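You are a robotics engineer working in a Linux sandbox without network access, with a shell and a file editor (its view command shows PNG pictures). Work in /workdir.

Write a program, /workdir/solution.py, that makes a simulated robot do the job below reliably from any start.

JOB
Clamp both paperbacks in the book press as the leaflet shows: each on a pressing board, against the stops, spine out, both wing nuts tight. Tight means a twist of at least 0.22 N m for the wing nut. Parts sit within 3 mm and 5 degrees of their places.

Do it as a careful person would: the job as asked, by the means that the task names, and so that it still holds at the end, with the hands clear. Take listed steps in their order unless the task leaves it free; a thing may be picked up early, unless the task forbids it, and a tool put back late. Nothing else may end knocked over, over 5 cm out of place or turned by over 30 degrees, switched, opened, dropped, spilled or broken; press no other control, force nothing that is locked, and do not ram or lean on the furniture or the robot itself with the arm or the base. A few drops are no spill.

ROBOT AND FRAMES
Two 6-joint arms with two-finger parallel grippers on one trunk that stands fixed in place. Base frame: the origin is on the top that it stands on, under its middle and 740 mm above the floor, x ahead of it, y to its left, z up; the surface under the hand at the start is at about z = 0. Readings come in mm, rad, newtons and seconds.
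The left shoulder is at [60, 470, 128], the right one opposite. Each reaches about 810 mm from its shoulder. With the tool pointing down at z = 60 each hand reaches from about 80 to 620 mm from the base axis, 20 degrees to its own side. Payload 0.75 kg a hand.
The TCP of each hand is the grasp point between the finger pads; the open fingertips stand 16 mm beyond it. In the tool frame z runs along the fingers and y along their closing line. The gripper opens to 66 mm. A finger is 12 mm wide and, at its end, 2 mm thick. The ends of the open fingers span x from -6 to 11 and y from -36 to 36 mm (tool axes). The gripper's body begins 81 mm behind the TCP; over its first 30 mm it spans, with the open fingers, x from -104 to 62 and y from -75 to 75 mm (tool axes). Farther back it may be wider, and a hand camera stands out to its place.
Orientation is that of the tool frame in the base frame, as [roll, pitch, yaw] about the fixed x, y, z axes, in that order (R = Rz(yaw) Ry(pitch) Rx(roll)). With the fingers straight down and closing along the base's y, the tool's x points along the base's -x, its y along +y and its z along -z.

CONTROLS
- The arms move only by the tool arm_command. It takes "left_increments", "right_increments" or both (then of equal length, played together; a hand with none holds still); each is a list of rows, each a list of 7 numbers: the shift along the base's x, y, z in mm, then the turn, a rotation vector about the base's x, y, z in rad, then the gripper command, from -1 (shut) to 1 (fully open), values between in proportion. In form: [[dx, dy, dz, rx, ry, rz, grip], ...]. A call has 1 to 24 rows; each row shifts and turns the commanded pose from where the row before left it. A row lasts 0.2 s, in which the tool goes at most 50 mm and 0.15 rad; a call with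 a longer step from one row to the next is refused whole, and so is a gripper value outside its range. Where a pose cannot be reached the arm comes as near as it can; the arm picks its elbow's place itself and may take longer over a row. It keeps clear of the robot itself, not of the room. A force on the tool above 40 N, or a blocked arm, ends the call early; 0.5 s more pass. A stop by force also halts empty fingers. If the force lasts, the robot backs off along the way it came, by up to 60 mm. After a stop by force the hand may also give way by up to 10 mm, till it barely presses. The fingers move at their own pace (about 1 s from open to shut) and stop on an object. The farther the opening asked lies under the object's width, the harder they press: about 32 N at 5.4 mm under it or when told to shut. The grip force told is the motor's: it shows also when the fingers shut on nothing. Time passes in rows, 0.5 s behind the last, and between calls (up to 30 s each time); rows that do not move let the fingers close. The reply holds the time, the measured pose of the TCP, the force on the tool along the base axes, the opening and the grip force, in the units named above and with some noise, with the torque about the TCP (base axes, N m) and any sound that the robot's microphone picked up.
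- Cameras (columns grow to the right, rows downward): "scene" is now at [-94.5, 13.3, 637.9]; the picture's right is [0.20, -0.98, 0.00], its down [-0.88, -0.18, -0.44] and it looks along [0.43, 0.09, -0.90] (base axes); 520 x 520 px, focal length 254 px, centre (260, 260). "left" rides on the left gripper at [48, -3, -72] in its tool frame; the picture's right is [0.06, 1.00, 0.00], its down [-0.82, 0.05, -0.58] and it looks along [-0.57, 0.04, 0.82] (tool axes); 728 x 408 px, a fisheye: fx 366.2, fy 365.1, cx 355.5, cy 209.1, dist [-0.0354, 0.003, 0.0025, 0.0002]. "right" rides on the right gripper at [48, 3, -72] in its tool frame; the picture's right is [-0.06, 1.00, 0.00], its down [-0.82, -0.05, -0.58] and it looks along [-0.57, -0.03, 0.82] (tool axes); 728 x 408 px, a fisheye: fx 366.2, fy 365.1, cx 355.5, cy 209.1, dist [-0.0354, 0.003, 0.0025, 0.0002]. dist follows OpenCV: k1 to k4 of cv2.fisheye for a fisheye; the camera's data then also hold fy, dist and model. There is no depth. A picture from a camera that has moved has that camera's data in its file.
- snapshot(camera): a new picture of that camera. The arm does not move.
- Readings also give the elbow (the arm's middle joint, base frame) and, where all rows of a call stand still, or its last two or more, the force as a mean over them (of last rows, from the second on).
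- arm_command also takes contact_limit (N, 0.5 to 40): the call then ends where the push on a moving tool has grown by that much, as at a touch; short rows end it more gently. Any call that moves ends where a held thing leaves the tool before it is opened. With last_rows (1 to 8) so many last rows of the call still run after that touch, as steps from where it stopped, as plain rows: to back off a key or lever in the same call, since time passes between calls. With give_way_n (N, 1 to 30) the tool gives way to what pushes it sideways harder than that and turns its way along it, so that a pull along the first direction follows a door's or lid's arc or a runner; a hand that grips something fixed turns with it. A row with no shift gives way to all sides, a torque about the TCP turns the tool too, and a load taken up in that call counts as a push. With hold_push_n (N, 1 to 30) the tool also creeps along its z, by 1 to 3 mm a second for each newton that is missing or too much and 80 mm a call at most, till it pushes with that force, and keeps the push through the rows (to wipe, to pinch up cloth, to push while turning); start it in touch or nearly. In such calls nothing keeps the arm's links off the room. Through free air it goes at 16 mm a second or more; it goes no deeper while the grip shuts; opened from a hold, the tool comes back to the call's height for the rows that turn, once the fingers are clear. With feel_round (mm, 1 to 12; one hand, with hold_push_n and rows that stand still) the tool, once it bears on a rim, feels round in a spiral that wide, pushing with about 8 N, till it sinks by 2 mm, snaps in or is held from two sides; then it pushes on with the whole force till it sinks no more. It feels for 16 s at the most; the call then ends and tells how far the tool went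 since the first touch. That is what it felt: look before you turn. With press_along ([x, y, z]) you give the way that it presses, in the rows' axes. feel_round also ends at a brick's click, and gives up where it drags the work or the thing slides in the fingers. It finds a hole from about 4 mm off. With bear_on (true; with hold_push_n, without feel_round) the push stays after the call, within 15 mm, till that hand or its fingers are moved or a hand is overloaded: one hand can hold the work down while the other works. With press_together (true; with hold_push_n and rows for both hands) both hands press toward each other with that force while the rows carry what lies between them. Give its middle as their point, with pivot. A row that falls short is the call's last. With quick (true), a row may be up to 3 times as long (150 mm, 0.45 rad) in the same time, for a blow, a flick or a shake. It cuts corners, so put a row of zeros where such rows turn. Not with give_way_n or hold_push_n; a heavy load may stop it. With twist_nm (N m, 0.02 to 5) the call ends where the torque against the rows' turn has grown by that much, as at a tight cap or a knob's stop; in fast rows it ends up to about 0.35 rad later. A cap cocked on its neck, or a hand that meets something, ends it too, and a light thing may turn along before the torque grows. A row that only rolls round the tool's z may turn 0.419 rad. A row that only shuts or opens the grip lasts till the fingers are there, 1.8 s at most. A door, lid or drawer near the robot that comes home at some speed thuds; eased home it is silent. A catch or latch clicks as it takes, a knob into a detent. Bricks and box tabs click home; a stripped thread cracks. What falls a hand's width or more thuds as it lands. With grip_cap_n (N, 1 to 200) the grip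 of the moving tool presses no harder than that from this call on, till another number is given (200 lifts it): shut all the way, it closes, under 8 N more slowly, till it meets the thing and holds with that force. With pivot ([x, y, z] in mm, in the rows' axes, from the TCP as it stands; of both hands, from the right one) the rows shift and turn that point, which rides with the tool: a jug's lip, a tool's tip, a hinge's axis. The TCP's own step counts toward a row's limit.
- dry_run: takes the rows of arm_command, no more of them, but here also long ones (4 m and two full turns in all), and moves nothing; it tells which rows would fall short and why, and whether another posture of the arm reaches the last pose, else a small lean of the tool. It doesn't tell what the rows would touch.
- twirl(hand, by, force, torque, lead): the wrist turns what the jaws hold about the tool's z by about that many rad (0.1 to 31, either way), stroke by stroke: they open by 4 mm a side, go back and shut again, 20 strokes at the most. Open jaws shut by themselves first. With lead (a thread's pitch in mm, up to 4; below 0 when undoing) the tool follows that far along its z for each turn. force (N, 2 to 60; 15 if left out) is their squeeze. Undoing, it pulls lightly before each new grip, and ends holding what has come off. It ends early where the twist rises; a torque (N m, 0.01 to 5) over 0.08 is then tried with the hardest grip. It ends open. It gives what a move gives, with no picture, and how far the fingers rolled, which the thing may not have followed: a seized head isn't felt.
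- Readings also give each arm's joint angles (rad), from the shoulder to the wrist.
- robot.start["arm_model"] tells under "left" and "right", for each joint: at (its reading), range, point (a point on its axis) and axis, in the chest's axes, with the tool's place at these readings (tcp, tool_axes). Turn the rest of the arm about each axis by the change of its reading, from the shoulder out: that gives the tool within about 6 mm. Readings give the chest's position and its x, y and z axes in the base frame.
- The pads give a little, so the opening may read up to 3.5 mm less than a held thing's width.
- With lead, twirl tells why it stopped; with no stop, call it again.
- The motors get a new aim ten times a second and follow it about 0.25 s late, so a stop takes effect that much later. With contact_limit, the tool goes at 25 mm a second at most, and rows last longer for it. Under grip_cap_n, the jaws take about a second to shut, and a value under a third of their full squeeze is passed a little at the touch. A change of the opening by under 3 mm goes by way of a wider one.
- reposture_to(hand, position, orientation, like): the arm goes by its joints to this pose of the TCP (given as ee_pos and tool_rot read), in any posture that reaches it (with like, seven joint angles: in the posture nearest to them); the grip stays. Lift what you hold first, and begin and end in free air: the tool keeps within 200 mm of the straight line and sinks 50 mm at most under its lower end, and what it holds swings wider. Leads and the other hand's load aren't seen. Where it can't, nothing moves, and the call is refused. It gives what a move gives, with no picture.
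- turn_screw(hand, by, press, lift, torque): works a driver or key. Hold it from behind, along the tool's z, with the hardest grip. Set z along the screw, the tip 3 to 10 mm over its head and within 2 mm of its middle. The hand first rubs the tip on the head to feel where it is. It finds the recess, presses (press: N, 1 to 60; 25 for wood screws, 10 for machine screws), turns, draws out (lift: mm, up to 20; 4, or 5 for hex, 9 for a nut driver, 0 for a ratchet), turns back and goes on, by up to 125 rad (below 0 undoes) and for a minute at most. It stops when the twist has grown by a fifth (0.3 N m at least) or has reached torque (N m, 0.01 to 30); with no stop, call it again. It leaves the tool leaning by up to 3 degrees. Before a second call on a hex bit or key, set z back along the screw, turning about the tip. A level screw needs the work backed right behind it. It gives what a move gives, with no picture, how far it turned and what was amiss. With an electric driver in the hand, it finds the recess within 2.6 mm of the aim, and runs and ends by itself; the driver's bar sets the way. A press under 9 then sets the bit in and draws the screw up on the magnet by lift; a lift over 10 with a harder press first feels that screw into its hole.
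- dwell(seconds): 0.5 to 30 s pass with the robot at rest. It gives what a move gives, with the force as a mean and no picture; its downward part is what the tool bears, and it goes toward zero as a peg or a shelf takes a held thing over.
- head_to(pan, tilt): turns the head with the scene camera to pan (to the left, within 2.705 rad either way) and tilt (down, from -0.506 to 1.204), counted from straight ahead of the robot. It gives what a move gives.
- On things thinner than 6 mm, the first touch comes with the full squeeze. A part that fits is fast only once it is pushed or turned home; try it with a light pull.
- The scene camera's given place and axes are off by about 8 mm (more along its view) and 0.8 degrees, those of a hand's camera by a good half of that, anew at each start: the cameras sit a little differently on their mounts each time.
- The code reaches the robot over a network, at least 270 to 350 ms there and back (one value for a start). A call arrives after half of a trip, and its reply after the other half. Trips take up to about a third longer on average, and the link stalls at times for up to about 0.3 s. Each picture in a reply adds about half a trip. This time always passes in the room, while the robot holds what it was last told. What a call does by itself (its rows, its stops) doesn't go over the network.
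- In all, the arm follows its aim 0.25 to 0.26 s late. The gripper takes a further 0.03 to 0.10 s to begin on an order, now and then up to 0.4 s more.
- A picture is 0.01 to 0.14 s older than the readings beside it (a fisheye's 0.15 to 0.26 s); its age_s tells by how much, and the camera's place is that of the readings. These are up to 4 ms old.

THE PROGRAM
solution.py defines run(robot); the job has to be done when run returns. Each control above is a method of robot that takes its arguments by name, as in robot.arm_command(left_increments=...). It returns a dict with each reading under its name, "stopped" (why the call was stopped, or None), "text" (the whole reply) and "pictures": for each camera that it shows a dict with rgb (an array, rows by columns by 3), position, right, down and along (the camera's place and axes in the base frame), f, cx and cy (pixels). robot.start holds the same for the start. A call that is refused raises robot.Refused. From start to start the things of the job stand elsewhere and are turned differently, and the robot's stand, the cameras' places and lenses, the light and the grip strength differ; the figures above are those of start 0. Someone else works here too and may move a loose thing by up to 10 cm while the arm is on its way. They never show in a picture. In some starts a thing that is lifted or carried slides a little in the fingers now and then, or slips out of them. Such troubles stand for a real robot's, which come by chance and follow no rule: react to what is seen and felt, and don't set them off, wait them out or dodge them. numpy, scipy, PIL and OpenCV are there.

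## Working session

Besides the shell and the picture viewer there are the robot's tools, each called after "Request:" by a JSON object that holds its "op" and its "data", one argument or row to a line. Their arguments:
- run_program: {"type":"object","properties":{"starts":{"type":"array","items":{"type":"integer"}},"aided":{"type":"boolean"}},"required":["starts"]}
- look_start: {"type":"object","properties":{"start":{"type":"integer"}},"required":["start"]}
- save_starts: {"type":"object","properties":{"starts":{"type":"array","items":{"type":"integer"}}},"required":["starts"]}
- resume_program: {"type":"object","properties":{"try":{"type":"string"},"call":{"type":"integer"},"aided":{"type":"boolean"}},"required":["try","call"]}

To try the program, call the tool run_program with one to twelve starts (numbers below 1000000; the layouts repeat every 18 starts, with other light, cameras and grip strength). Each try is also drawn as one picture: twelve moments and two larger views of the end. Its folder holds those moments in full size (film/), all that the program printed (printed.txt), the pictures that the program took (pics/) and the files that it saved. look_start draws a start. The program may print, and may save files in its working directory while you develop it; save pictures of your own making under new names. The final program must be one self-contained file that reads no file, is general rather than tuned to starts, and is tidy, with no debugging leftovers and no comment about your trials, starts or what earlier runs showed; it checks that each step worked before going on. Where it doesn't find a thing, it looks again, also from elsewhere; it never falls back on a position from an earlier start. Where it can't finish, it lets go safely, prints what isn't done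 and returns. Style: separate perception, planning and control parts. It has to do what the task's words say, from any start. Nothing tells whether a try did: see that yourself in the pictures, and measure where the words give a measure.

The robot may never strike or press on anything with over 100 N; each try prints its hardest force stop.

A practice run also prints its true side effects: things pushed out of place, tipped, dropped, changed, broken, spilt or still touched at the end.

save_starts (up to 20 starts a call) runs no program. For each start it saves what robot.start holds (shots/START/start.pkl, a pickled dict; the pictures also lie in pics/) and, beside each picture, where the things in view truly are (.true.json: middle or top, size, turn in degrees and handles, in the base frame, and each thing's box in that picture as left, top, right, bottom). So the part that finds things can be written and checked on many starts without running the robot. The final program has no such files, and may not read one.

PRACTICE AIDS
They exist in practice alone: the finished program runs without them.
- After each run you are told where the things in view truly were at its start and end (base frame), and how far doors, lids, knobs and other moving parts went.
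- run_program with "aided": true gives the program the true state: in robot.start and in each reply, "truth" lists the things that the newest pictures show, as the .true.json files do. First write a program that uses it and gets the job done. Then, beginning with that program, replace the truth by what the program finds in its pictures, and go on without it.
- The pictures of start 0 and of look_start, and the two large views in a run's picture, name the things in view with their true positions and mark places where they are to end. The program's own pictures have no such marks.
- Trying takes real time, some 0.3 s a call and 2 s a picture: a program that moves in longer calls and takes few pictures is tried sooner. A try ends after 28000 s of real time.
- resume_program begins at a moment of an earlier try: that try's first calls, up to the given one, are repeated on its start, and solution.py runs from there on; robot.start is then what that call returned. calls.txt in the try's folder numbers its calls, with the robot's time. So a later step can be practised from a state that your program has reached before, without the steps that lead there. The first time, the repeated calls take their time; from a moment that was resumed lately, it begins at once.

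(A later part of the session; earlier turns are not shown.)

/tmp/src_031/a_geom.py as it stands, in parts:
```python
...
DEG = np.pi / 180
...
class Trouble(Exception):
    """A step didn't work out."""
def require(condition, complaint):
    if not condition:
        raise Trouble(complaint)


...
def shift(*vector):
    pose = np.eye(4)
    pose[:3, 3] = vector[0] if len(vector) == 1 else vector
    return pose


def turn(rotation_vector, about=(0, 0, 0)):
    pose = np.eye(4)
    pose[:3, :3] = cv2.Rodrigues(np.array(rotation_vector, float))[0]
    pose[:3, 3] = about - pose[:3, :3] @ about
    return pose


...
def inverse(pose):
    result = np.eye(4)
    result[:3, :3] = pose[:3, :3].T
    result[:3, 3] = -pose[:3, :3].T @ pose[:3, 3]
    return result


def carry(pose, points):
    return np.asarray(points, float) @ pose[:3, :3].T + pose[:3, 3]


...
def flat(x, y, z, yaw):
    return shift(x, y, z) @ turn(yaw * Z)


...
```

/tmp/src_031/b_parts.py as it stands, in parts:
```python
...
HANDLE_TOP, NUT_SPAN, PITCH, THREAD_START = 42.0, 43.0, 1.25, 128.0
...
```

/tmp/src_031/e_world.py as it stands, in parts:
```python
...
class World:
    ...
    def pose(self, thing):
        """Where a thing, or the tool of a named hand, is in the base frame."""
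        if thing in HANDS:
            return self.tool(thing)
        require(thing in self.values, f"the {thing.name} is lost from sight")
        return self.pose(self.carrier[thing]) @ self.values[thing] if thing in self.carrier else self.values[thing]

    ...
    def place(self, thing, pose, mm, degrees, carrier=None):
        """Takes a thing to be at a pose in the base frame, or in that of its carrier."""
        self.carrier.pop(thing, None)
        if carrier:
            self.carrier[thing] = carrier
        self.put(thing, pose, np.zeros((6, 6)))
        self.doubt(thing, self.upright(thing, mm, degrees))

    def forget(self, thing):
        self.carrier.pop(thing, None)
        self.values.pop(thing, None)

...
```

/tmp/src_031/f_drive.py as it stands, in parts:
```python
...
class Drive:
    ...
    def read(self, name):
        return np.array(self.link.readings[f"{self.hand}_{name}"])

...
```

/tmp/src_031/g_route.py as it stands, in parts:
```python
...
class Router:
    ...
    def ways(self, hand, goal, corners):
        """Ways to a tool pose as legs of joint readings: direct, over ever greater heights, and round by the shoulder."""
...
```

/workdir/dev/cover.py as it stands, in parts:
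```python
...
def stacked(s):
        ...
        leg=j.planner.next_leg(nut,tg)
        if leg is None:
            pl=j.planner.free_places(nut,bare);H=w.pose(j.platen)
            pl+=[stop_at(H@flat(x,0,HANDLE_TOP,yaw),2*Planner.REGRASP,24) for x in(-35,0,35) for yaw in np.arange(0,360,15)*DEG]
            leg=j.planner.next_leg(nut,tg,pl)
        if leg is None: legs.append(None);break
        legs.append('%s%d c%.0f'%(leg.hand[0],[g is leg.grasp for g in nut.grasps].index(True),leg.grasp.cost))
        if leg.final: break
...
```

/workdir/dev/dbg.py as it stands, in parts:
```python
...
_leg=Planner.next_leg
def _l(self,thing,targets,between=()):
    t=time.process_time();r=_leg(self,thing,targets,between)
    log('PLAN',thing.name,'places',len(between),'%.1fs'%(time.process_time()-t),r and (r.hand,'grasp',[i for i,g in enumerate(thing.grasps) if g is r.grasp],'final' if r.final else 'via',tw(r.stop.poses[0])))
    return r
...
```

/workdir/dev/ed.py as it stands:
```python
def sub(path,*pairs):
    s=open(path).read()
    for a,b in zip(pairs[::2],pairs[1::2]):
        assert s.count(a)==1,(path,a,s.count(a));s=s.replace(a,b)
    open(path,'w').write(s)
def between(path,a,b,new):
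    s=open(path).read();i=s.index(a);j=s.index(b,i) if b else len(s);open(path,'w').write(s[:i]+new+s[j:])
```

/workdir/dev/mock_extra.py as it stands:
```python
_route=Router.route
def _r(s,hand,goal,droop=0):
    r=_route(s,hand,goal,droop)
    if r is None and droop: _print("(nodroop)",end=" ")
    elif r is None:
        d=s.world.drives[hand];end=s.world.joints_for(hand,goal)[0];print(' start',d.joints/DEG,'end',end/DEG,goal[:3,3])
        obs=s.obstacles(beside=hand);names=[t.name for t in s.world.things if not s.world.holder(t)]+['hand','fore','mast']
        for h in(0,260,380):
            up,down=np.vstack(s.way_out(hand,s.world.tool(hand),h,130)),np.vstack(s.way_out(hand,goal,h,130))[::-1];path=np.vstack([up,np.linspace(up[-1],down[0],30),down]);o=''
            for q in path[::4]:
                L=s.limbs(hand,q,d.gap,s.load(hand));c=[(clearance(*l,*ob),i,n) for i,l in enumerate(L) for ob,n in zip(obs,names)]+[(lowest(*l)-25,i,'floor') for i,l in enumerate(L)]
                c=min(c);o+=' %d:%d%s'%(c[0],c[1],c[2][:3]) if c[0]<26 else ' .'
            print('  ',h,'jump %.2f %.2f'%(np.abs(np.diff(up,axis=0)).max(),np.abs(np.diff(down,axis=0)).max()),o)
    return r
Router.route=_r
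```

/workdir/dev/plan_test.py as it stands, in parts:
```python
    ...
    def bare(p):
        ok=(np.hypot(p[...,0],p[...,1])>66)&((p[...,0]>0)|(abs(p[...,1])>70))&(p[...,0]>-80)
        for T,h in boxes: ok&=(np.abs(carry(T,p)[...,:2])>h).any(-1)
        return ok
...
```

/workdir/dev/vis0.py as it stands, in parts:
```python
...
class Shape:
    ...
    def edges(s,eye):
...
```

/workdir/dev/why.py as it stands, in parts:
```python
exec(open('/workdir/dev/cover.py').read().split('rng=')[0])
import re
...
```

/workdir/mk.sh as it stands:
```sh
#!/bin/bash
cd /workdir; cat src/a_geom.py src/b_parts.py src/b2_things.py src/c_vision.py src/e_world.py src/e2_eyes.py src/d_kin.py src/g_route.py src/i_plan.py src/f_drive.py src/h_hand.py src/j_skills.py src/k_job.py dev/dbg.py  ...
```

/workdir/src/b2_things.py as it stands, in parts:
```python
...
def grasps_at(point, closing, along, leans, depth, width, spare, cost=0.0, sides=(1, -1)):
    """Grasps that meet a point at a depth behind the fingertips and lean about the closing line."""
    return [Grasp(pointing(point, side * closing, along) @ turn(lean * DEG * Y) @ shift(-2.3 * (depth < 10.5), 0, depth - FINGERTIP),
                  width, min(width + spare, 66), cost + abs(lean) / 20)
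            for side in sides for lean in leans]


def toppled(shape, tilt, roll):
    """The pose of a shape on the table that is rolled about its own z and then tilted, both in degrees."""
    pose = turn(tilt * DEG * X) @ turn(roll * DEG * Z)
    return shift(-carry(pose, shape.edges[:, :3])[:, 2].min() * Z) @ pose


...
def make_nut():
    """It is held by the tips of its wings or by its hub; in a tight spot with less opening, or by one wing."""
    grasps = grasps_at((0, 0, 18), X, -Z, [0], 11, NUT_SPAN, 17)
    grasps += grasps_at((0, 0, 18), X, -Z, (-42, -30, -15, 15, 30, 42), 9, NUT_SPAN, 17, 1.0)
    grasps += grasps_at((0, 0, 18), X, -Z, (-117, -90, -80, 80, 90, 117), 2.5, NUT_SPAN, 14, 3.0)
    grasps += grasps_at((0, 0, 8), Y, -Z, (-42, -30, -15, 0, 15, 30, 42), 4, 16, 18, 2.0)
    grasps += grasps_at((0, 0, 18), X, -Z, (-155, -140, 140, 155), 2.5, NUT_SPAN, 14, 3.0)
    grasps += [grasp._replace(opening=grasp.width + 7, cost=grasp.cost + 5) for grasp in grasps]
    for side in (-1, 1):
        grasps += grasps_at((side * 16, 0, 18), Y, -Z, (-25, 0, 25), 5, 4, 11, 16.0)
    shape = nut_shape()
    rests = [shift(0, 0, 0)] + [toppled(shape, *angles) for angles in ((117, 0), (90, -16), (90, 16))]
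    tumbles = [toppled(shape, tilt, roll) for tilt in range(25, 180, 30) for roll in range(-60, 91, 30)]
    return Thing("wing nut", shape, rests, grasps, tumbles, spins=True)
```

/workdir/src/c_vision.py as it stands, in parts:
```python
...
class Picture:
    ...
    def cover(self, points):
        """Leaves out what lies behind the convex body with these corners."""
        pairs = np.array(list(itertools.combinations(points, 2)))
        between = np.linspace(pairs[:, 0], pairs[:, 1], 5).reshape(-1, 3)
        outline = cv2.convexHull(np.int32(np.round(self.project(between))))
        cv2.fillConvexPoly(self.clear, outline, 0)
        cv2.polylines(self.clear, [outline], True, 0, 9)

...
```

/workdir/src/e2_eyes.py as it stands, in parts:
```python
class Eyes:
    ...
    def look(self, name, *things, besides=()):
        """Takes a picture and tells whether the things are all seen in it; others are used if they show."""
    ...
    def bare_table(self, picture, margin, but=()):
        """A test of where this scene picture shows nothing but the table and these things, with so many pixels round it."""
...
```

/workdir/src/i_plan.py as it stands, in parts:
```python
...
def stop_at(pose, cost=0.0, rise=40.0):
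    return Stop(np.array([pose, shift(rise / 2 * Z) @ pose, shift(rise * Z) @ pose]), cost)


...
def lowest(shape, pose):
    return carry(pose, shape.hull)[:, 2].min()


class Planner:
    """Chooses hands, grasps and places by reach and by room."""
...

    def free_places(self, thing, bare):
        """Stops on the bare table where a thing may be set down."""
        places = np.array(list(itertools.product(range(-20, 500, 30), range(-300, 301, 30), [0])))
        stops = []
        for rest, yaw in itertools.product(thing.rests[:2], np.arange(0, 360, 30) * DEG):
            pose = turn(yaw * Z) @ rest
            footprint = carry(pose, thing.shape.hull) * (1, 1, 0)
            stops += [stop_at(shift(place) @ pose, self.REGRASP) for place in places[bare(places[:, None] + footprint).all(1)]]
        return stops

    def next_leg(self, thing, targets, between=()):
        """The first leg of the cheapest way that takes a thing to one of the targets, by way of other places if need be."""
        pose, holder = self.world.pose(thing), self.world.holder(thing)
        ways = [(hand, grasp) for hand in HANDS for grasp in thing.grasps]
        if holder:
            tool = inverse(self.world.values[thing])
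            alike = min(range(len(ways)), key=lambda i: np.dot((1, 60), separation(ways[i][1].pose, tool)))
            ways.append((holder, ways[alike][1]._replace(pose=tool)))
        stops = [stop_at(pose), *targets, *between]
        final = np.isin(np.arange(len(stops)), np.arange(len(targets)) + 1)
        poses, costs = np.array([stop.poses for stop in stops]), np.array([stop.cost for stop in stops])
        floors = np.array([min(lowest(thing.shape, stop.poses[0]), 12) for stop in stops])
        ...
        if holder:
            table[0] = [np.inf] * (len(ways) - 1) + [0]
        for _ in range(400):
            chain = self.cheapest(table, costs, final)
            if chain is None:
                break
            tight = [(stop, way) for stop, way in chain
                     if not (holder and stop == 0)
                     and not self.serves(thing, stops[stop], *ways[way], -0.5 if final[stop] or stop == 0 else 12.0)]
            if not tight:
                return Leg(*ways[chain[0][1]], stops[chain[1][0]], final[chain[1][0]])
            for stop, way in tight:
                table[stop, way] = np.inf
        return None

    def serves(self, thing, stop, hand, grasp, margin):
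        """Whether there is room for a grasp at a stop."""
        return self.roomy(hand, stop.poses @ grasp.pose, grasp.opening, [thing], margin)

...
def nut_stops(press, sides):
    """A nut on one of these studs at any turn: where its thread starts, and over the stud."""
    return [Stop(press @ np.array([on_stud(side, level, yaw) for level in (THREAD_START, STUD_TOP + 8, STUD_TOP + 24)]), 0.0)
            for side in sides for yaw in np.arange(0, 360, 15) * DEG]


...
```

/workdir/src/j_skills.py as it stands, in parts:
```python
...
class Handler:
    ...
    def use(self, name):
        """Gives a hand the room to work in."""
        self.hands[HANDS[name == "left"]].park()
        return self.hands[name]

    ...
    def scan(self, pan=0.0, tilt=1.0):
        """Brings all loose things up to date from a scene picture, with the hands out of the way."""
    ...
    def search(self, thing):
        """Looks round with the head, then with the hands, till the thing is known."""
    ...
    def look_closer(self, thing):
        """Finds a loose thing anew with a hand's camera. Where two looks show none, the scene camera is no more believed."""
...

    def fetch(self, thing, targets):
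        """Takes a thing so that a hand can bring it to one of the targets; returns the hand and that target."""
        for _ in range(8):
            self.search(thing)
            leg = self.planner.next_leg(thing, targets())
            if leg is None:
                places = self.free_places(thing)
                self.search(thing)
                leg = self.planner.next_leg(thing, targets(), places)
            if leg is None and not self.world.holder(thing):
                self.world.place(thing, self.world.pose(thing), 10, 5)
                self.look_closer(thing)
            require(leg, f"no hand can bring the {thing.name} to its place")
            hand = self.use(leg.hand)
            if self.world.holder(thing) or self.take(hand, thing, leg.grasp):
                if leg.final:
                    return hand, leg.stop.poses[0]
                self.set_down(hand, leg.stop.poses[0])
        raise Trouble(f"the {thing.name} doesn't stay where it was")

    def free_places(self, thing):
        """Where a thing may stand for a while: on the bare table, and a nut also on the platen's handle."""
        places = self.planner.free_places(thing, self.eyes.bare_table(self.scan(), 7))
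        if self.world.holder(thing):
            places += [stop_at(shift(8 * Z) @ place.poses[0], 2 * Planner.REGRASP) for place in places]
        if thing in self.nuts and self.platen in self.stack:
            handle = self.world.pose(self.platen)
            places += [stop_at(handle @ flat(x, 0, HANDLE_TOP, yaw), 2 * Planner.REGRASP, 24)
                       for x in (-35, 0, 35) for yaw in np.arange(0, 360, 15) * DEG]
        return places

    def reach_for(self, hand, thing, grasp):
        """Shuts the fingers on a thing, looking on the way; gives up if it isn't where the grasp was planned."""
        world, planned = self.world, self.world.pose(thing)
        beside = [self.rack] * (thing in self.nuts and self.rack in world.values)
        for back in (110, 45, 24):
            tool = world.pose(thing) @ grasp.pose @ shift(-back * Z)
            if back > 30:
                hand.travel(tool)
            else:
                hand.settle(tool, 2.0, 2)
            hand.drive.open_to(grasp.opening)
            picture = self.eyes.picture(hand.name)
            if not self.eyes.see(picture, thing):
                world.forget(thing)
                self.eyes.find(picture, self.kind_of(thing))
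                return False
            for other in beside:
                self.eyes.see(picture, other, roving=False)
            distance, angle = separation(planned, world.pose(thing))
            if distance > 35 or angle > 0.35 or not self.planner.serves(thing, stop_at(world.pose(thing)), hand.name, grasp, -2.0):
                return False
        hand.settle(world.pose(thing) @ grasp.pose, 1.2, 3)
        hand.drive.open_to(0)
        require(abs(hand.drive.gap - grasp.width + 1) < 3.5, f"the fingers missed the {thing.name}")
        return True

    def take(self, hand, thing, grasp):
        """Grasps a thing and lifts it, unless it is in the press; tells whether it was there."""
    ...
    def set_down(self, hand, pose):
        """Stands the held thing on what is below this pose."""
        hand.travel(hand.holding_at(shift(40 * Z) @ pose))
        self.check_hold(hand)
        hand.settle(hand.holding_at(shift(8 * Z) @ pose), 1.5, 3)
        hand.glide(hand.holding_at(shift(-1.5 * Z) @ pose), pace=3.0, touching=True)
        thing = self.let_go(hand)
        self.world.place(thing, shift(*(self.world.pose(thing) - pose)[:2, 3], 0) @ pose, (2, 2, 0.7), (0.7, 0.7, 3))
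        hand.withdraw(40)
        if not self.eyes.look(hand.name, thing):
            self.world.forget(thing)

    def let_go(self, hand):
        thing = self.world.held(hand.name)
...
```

```bash
cd /workdir && cat > /tmp/e2.py <<'E'
exec(open('/workdir/dev/ed.py').read())
sub('src/b2_things.py',
'''def toppled(''','''def makeshift_grasps(shape, pose):
    """Level grasps from all sides of a small thing at this pose. They hold it somehow, so they have no width."""
    grasps = []
    for heading in np.arange(0, 180, 15) * DEG:
        frame = inverse(pose) @ turn(heading * Z)
        points = carry(inverse(frame), shape.edges[:, :3])
        low, high = points.min(0), points.max(0)
        middle = carry(frame, (points[:, 0].mean(), (low[1] + high[1]) / 2, low[2] + 8))
        grasps += grasps_at(middle, frame[:3, 1], -frame[:3, 2], (-42, -28, 0, 28, 42), 3.5, 0, high[1] - low[1] + 10)
    return grasps


def toppled(''')
sub('src/i_plan.py',
'''    def next_leg(self, thing, targets, between=()):''','''    def next_leg(self, thing, targets, between=(), grasps=None):''',
'''for grasp in thing.grasps]''','''for grasp in grasps or thing.grasps]''')
between('src/j_skills.py','    def fetch(self','    def free_places','''    def fetch(self, thing, targets):
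        """Takes a thing so that a hand can bring it to one of the targets; returns the hand and that target."""
        for _ in range(8):
            leg = self.first_leg(thing, targets)
            hand = self.use(leg.hand)
            if self.world.holder(thing) or self.take(hand, thing, leg.grasp):
                if leg.final:
                    return hand, leg.stop.poses[0]
                self.set_down(hand, leg.stop.poses[0])
        raise Trouble(f"the {thing.name} doesn't stay where it was")

    def first_leg(self, thing, targets):
        """The way straight to a target, else to a place for another grasp; a nut may be taken there anyhow."""
        self.search(thing)
        holder = self.world.holder(thing)
        makeshift = holder and not self.grasps[holder].width
        leg = not makeshift and self.planner.next_leg(thing, targets())
        if not leg:
            places = self.free_places(thing)
            self.search(thing)
            leg = not makeshift and self.planner.next_leg(thing, targets(), places)
        if not leg and thing in self.nuts:
            leg = self.planner.next_leg(thing, places, grasps=makeshift_grasps(thing.shape, self.world.pose(thing)))
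            leg = leg and leg._replace(final=False)
        if not leg and not holder:
            self.world.place(thing, self.world.pose(thing), 10, 5)
            self.look_closer(thing)
        require(leg, f"no hand can bring the {thing.name} to its place")
        return leg

''')
sub('src/j_skills.py',
'''        require(abs(hand.drive.gap - grasp.width + 1) < 3.5, f"the fingers missed the {thing.name}")
''','''        fits = abs(hand.drive.gap - grasp.width + 1) < 3.5 if grasp.width else hand.drive.gap > 1
        require(fits, f"the fingers missed the {thing.name}")
''',
'''        if not self.eyes.look(hand.name, thing):
            self.world.forget(thing)

    def let_go''','''        if not self.grasps[hand.name].width:
            self.look_closer(thing)
        elif not self.eyes.look(hand.name, thing):
            self.world.forget(thing)

    def let_go''')
sub('dev/dbg.py','def _l(self,thing,targets,between=()):','def _l(self,thing,targets,between=(),grasps=None):','r=_leg(self,thing,targets,between)','r=_leg(self,thing,targets,between,grasps)')
sub('dev/cover.py','''        if leg is None: legs.append(None);break
        legs.append('%s%d c%.0f'%(leg.hand[0],[g is leg.grasp for g in nut.grasps].index(True),leg.grasp.cost))''','''        if leg is None:
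            leg=j.planner.next_leg(nut,pl,grasps=makeshift_grasps(nut.shape,w.pose(nut)));leg=leg and leg._replace(final=False)
        if leg is None: legs.append(None);break
        legs.append('%s%s c%.0f %s'%(leg.hand[0],[i for i,g in enumerate(nut.grasps) if g is leg.grasp] or 'MAKE',leg.grasp.cost,leg.stop.poses[0][:3,3].round()))''')
E
python /tmp/e2.py && ./mk.sh && (timeout 560 python dev/cover.py 1 480 far > /tmp/c1.txt 2>&1 &) ; sleep 2; timeout 560 python dev/cover.py 2 480 all > /tmp/c2.txt 2>&1; sleep 25; grep -c ok /tmp/c1.txt /tmp/c2.txt; grep -v "^ok" /tmp/c1.txt /tmp/c2.txt | cut -c1-150 | head -30; grep -h MAKE /tmp/c[12].txt | cut -c1-200 | head -20
```

```text
/tmp/c1.txt:74
/tmp/c2.txt:96
/tmp/c1.txt:FAIL 4 [ 594. -117.] rest 2 yaw 60  view True [None] 22s
/tmp/c1.txt:FAIL 17 [ 549. -245.] rest 3 yaw -111  view True [None] 22s
/tmp/c1.txt:FAIL 4 [ 697. -229.] rest 0 yaw -125  view True [None] 13s
/tmp/c1.txt:FAIL 11 [ 524. -277.] rest 2 yaw 19  view True [None] 21s
/tmp/c1.txt:FAIL 4 [ 693. -250.] rest 0 yaw 71  view True [None] 13s
/tmp/c1.txt:FAIL 4 [ 628. -110.] rest 3 yaw 81  view True [None] 22s
/tmp/c1.txt:FAIL 13 [ 559. -160.] rest 3 yaw -142  view True [None] 24s
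/tmp/c1.txt:FAIL 11 [ 569. -264.] rest 3 yaw 174  view True [None] 22s
/tmp/c1.txt:FAIL 17 [ 558. -264.] rest 3 yaw -124  view True [None] 22s
/tmp/c2.txt:FAIL 2 [ 416. -153.] rest 2 yaw 28 rack view True [None] 13s
/tmp/c2.txt:FAIL 8 [ 530. -230.] rest 3 yaw -51  view True [None] 22s
/tmp/c2.txt:FAIL 3 [ 605. -176.] rest 2 yaw 64  view True [None] 22s
/tmp/c2.txt:FAIL 3 [ 344. -214.] rest 3 yaw -126 rack view True [None] 22s
/tmp/c2.txt:FAIL 13 [ 570. -168.] rest 2 yaw 40  view True [None] 23s
/tmp/c2.txt:FAIL 13 [ 548. -293.] rest 3 yaw 177  view True [None] 23s
/tmp/c2.txt:FAIL 9 [ 539. -405.] rest 2 yaw 33  view True [None] 21s
/tmp/c2.txt:FAIL 2 [ 559. -245.] rest 2 yaw 28  view True [None] 20s
/tmp/c2.txt:FAIL 16 [ 284. -167.] rest 3 yaw -145 rack view True [None] 22s
/tmp/c2.txt:FAIL 9 [ 555. -340.] rest 3 yaw 103  view True [None] 20s
ok   3 [ 619. -179.] rest 0 yaw -93  view True ['rMAKE c1 [-20. -90.   0.]', 'r[5] c2 [205.  58. 128.]'] 12s
ok   5 [ 608. -243.] rest 3 yaw 75  view True ['rMAKE c1 [  10. -120.   13.]', 'r[25] c9 [130.  60.  13.]', 'l[15] c8 [277.   2. 128.]'] 23s
ok   4 [ 694. -220.] rest 0 yaw -50  view True ['rMAKE c2 [272. 133. 147.]', 'l[0] c0 [327. 130. 128.]'] 13s
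ok   4 [ 570. -263.] rest 2 yaw 79  view True ['rMAKE c1 [ -20. -270.   13.]', 'r[25] c9 [130. -30.  13.]', 'l[15] c8 [147. 140. 128.]'] 21s
ok   4 [ 534. -158.] rest 2 yaw 89  view True ['rMAKE c1 [ -20. -270.   13.]', 'r[25] c9 [130. -30.  13.]', 'l[15] c8 [147. 140. 128.]'] 20s
ok   11 [ 610. -274.] rest 3 yaw 39  view True ['rMAKE c1 [  10. -150.   13.]', 'r[25] c9 [100. -90.  13.]', 'l[15] c8 [229. 102. 128.]'] 20s
ok   3 [ 617. -175.] rest 0 yaw 175  view True ['rMAKE c1 [ -20. -300.    0.]', 'r[11] c2 [205.  58. 128.]'] 13s
ok   4 [ 604. -279.] rest 1 yaw -159  view True ['rMAKE c1 [ -20. -270.   13.]', 'r[25] c9 [130. -30.  13.]', 'l[15] c8 [147. 140. 128.]'] 20s
ok   11 [ 601. -280.] rest 1 yaw 14  view True ['rMAKE c1 [  70. -180.   13.]', 'r[25] c9 [100. -90.  13.]', 'l[15] c8 [229. 102. 128.]'] 20s
ok   4 [ 586. -145.] rest 3 yaw 128  view True ['rMAKE c1 [  40. -240.   13.]', 'r[25] c9 [130. -30.  13.]', 'l[15] c8 [147. 140. 128.]'] 20s
ok   4 [ 626. -112.] rest 2 yaw -39  view True ['rMAKE c1 [237. 135. 147.]', 'l[1] c0 [327. 130. 128.]'] 13s
ok   2 [ 563. -129.] rest 0 yaw 25  view True ['rMAKE c1 [ -20. -270.    0.]', 'r[9] c2 [227. 118. 128.]'] 12s
ok   4 [ 654. -262.] rest 2 yaw -123  view True ['rMAKE c1 [237. 135. 147.]', 'l[0] c0 [327. 130. 128.]'] 13s
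ok   0 [ 455. -263.] rest 3 yaw -164  view True ['rMAKE c1 [  40. -240.   13.]', 'r[25] c9 [220. -30.  13.]', 'l[15] c8 [ 88. 133. 128.]'] 17s
ok   4 [ 617. -254.] rest 0 yaw -79  view True ['rMAKE c1 [ -20. -240.    0.]', 'r[27] c4 [147. 140. 128.]'] 14s
ok   4 [ 646. -133.] rest 0 yaw 73  view True ['rMAKE c2 [272. 133. 147.]', 'l[0] c0 [327. 130. 128.]'] 14s
ok   15 [ 539. -203.] rest 3 yaw 175  view True ['rMAKE c1 [  40. -240.   13.]', 'r[25] c9 [100. -90.  13.]', 'l[15] c8 [308. 147. 128.]'] 21s
ok   8 [ 447. -184.] rest 1 yaw -71 rack view True ['rMAKE c0 [ -20. -300.   13.]', 'r[25] c9 [130.  60.  13.]', 'l[15] c8 [286. 167. 128.]'] 22s
ok   4 [ 598. -260.] rest 2 yaw -97  view True ['rMAKE c1 [272. 133. 147.]', 'l[1] c0 [327. 130. 128.]'] 14s
ok   2 [ 578. -151.] rest 1 yaw -89  view True ['rMAKE c1 [ -20. -240.   13.]', 'r[72] c12 [227. 118. 128.]'] 12s
```

```bash
cd /workdir && cat > /tmp/e3.py <<'E'
exec(open('/workdir/dev/ed.py').read())
between('src/i_plan.py','    def free_places(self','    def next_leg','''    def free_places(self, thing, bare, rests):
        """Stops on the bare table where a thing may be set down in one of these poses, at any turn."""
        places = np.array(list(itertools.product(range(-20, 500, 30), range(-300, 301, 30), [0])))
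        stops = []
        for rest, yaw in itertools.product(rests, np.arange(0, 360, 30) * DEG):
            pose = turn(yaw * Z) @ rest
            footprint = carry(pose, thing.shape.hull) * (1, 1, 0)
            stops += [stop_at(shift(place) @ pose, self.REGRASP) for place in places[bare(places[:, None] + footprint).all(1)]]
        return stops

    def makeshift_leg(self, thing, bare):
        """A leg that takes a small thing, held anyhow, to the bare table between the arms."""
        pose = self.world.pose(thing)
        rest = shift(*-pose[:2, 3], -lowest(thing.shape, pose)) @ pose
        places = [stop._replace(cost=np.hypot(*stop.poses[0][:2, 3] - (150, 0)) / 40) for stop in self.free_places(thing, bare, [rest])]
        leg = self.next_leg(thing, places, grasps=makeshift_grasps(thing.shape, pose), margin=12.0)
        return leg and leg._replace(final=False)

''')
sub('src/i_plan.py','between=(), grasps=None):','between=(), grasps=None, margin=-0.5):',
'''                     and not self.serves(thing, stops[stop], *ways[way], -0.5 if final[stop] or stop == 0 else 12.0)]''',
'''                     and not self.serves(thing, stops[stop], *ways[way], margin if final[stop] else 12.0 if stop else -0.5)]''')
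sub('src/j_skills.py','''            leg = self.planner.next_leg(thing, places, grasps=makeshift_grasps(thing.shape, self.world.pose(thing)))
            leg = leg and leg._replace(final=False)
''','''            leg = self.planner.makeshift_leg(thing, self.eyes.bare_table(self.scan(), 7))
''','self.eyes.bare_table(self.scan(), 7))\n        if self.world.holder(thing):','self.eyes.bare_table(self.scan(), 7), thing.rests[:2])\n        if self.world.holder(thing):')
sub('dev/dbg.py','def _l(self,thing,targets,between=(),grasps=None):','def _l(self,thing,targets,between=(),**k):','r=_leg(self,thing,targets,between,grasps)','r=_leg(self,thing,targets,between,**k)')
sub('dev/cover.py','leg=j.planner.next_leg(nut,pl,grasps=makeshift_grasps(nut.shape,w.pose(nut)));leg=leg and leg._replace(final=False)','leg=j.planner.makeshift_leg(nut,bare)','free_places(nut,bare)','free_places(nut,bare,nut.rests[:2])')
E
python /tmp/e3.py; grep -n "serves(thing, stops" src/i_plan.py; grep -n "\[:, 2\]" src/i_plan.py | head
```

```text
142:                     and not self.serves(thing, stops[stop], *ways[way], margin if final[stop] else 12.0 if stop else -0.5)]
22:    return carry(pose, shape.hull)[:, 2].min()
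228:    options, thickness = [], np.ptp(book.shape.bounds[:, 2])
```

```bash
cd /workdir && cat /tmp/x.py; sed -n '499,504p' runs/031_start76/calls.txt | cut -c1-120; echo; sed -n '598,604p' runs/031_start77/calls.txt | cut -c1-120; echo; sed -n '335,342p' runs/031_start81/calls.txt | cut -c1-120; grep -E "STEP [67]" runs/031_start81/log.txt; cat mock.sh
```

```text
def run(robot):
    j=load(robot,'/workdir/runs/028_start71/step4.pkl');_S['step']=2;_S['record']=True
    print(j.attempt(j.steps()[3][1]));j.leave()

598 1563.6 s arm_command
599 1564.0 s snapshot
600 1571.3 s arm_command
601 1577.2 s arm_command
602 1579.3 s arm_command
603 1579.6 s snapshot
604 1588.6 s arm_command

[299] STEP 6 screw_on t 721.0 cpu 126
[324] STEP 7 park t 789.3 cpu 163
#!/bin/bash
export OMP_NUM_THREADS=1 OPENBLAS_NUM_THREADS=1
(python /workdir/dev/mock.py 0 1 2 3 4 5 6 7 8 > /tmp/a.txt 2>&1 & python /workdir/dev/mock.py 9 10 11 12 13 14 15 16 17 > /tmp/b.txt 2>&1; wait); cat /tmp/a.txt /tmp/b.txt
```

```bash
cd /workdir && ./mk.sh && (timeout 400 python dev/cover.py 1 300 far > /tmp/c1.txt 2>&1 &) ; sleep 2; timeout 300 python dev/mock.py 4 11 13 2>&1 | cut -c1-250; sleep 100; grep -c ok /tmp/c1.txt; grep -v "^ok" /tmp/c1.txt | cut -c1-150 | head -30; grep -h MAKE /tmp/c1.txt | cut -c1-200 | head -8
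```

```text
pr:L[0] gr:R[4] gr:L[10] pr:L[0] pi:R[3] pi:L[10] pl:R[3] pl:L[9] wi:R[27] l lean 0 wi:R[33] l lean 0 Both paperbacks are clamped.
start 4 calls 562 rows 3807 45s
pr:L[0] gr:R[4] gr:L[10] pr:L[0] pi:R[3] pi:L[10] pl:R[3] pl:L[10] wi:R[6] l lean 0 wi:R[15] l lean 4 Both paperbacks are clamped.
start 11 calls 555 rows 3748 44s
pr:L[0] gr:R[3] pr:L[0] pi:R[2] pl:R[3] pl:L[9] wi:R[3] l lean 0 wi:R[14] wi:L[15] l lean 0 Both paperbacks are clamped.
start 13 calls 539 rows 3636 50s
52
FAIL 4 [ 697. -229.] rest 0 yaw -125  view True [None] 10s
ok   3 [ 619. -179.] rest 0 yaw -93  view True ['rMAKE c1 [130. -30.   0.]', 'l[0] c0 [205.  58. 128.]'] 11s
ok   4 [ 594. -117.] rest 2 yaw 60  view True ['rMAKE c1 [160.   0.   8.]', 'lMAKE c0 [160.   0.   8.]', 'lMAKE c0 [160.   0.   8.]', 'lMAKE c0 [160.   0.   8.]'] 44s
ok   5 [ 608. -243.] rest 3 yaw 75  view True ['rMAKE c1 [160.   0.   8.]', 'r[72] c12 [277.   2. 128.]'] 13s
ok   4 [ 694. -220.] rest 0 yaw -50  view True ['rMAKE c2 [130.   0.   0.]', 'l[0] c0 [327. 130. 128.]'] 11s
ok   17 [ 549. -245.] rest 3 yaw -111  view True ['rMAKE c0 [160.   0.   8.]', 'l[72] c12 [272.  32. 128.]'] 10s
ok   4 [ 570. -263.] rest 2 yaw 79  view True ['rMAKE c0 [160.   0.   8.]', 'l[63] c12 [147. 140. 128.]'] 11s
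ok   4 [ 534. -158.] rest 2 yaw 89  view True ['rMAKE c1 [160.   0.   8.]', 'lMAKE c0 [160.   0.   8.]', 'r[63] c12 [327. 130. 128.]'] 21s
ok   11 [ 610. -274.] rest 3 yaw 39  view True ['rMAKE c1 [160.   0.   8.]', 'l[72] c12 [229. 102. 128.]'] 10s
```

```bash
cd /workdir && cat > /tmp/e4.py <<'E'
exec(open('/workdir/dev/ed.py').read())
sub('src/b2_things.py',
'''    for side in (-1, 1):
        grasps += grasps_at((side * 16, 0, 18), Y, -Z, (-25, 0, 25), 5, 4, 11, 16.0)
''','''    for side in (-1, 1):
        grasps += grasps_at((side * 16, 0, 18), Y, -Z, (-25, 0, 25), 5, 4, 11, 16.0)
        grasps += grasps_at((0, 0, 18), carry(turn(side * 13 * DEG * Z), X), -Z, (-110, -90, -75, 75, 90, 110), 2.5, NUT_SPAN, 13, 4.0)
''')
E
python /tmp/e4.py; ./mk.sh; wc -l runs/031_start{76,77,81}/calls.txt; tail -3 runs/031_start76/calls.txt; grep -E "^(49[0-9]|50[0-5]) " runs/031_start76/calls.txt | tr '\n' ';'; echo;  grep -E "^(32[0-9]|33[0-9]|340) " runs/031_start81/calls.txt | tr '\n' ';'
cat > /tmp/rc.py <<'E'
exec(open('/workdir/dev/cover.py').read().split('rng=')[0])
for s in (4,5,11,16):
  j,bare=stacked(s);w=j.world;nut=j.nuts[0];tg=nut_stops(w.pose(j.press),[1]);out=[]
  for yaw in range(0,360,30):
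    w.place(nut,flat(150,-30,0,yaw*DEG)@nut.rests[2+s%2],1,1);leg=j.planner.next_leg(nut,tg);via=''
    if leg is None:
        pl=j.planner.free_places(nut,bare,nut.rests[:2])[::7];H=w.pose(j.platen)
        pl+=[stop_at(H@flat(x,0,HANDLE_TOP,yaw),2*Planner.REGRASP,24) for x in(-35,0,35) for yaw in np.arange(0,360,15)*DEG]
        leg=j.planner.next_leg(nut,tg,pl);via='v'
    out.append(leg and '%s%s%d'%(via+('H' if via and leg.stop.poses[0][2,3]>100 else ''),leg.hand[0],[g is leg.grasp for g in nut.grasps].index(True)))
  _print(s,len(nut.grasps),out)
E
python /tmp/rc.py
```

```text
  481 runs/031_start76/calls.txt
  624 runs/031_start77/calls.txt
  324 runs/031_start81/calls.txt
 1429 total
479 1206.6 s arm_command
480 1207.9 s head_to
481 1208.2 s snapshot

320 778.3 s snapshot;321 786.4 s arm_command;322 788.0 s arm_command;323 789.3 s head_to;324 789.6 s snapshot;4 132 ['l121', 'l121', 'l121', 'l122', 'l129', 'l129', 'l129', 'l122', 'l129', 'l129', 'l121', 'l121']
5 132 ['r111', 'r104', 'l103', 'l112', 'l112', 'l103', 'r104', 'r104', 'r111', 'r111', 'l104', 'r104']
11 132 ['r111', 'r104', 'r104', 'r104', 'l111', 'l111', 'l111', 'l104', 'l111', 'l111', 'l104', 'r104']
16 132 ['r122', 'r122', 'r122', 'l122', 'l122', 'l122', 'r122', 'l122', 'l129', 'l129', 'r122', 'r122']
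```

```bash
cd /workdir && ls && wc -l src/* dev/dbg.py && cat mk.sh && ls runs | tail -30
```

```text
__pycache__
dev
mk.sh
mock.sh
pics
runs
shots
solution.py
src
start0
tab.py
   126 src/a_geom.py
    77 src/b2_things.py
   234 src/b_parts.py
   334 src/c_vision.py
    72 src/d_kin.py
   143 src/e2_eyes.py
   141 src/e_world.py
   106 src/f_drive.py
   128 src/g_route.py
    79 src/h_hand.py
   252 src/i_plan.py
   273 src/j_skills.py
   409 src/k_job.py
   132 dev/dbg.py
  2506 total
#!/bin/bash
cd /workdir; cat src/a_geom.py src/b_parts.py src/b2_things.py src/c_vision.py src/e_world.py src/e2_eyes.py src/d_kin.py src/g_route.py src/i_plan.py src/f_drive.py src/h_hand.py src/j_skills.py src/k_job.py dev/dbg.py "$@" > solution.py; python -m py_compile solution.py
027_start49
027_start50
027_start51
027_start53
028_start56
028_start57
028_start59
028_start61
028_start62
028_start63
028_start64
028_start65
028_start66
028_start67
028_start70
028_start71
029_start71
030_start71
031_start72
031_start73
031_start76
031_start77
031_start78
031_start80
031_start81
031_start85
031_start86
031_start87
031_start88
031_start89
```

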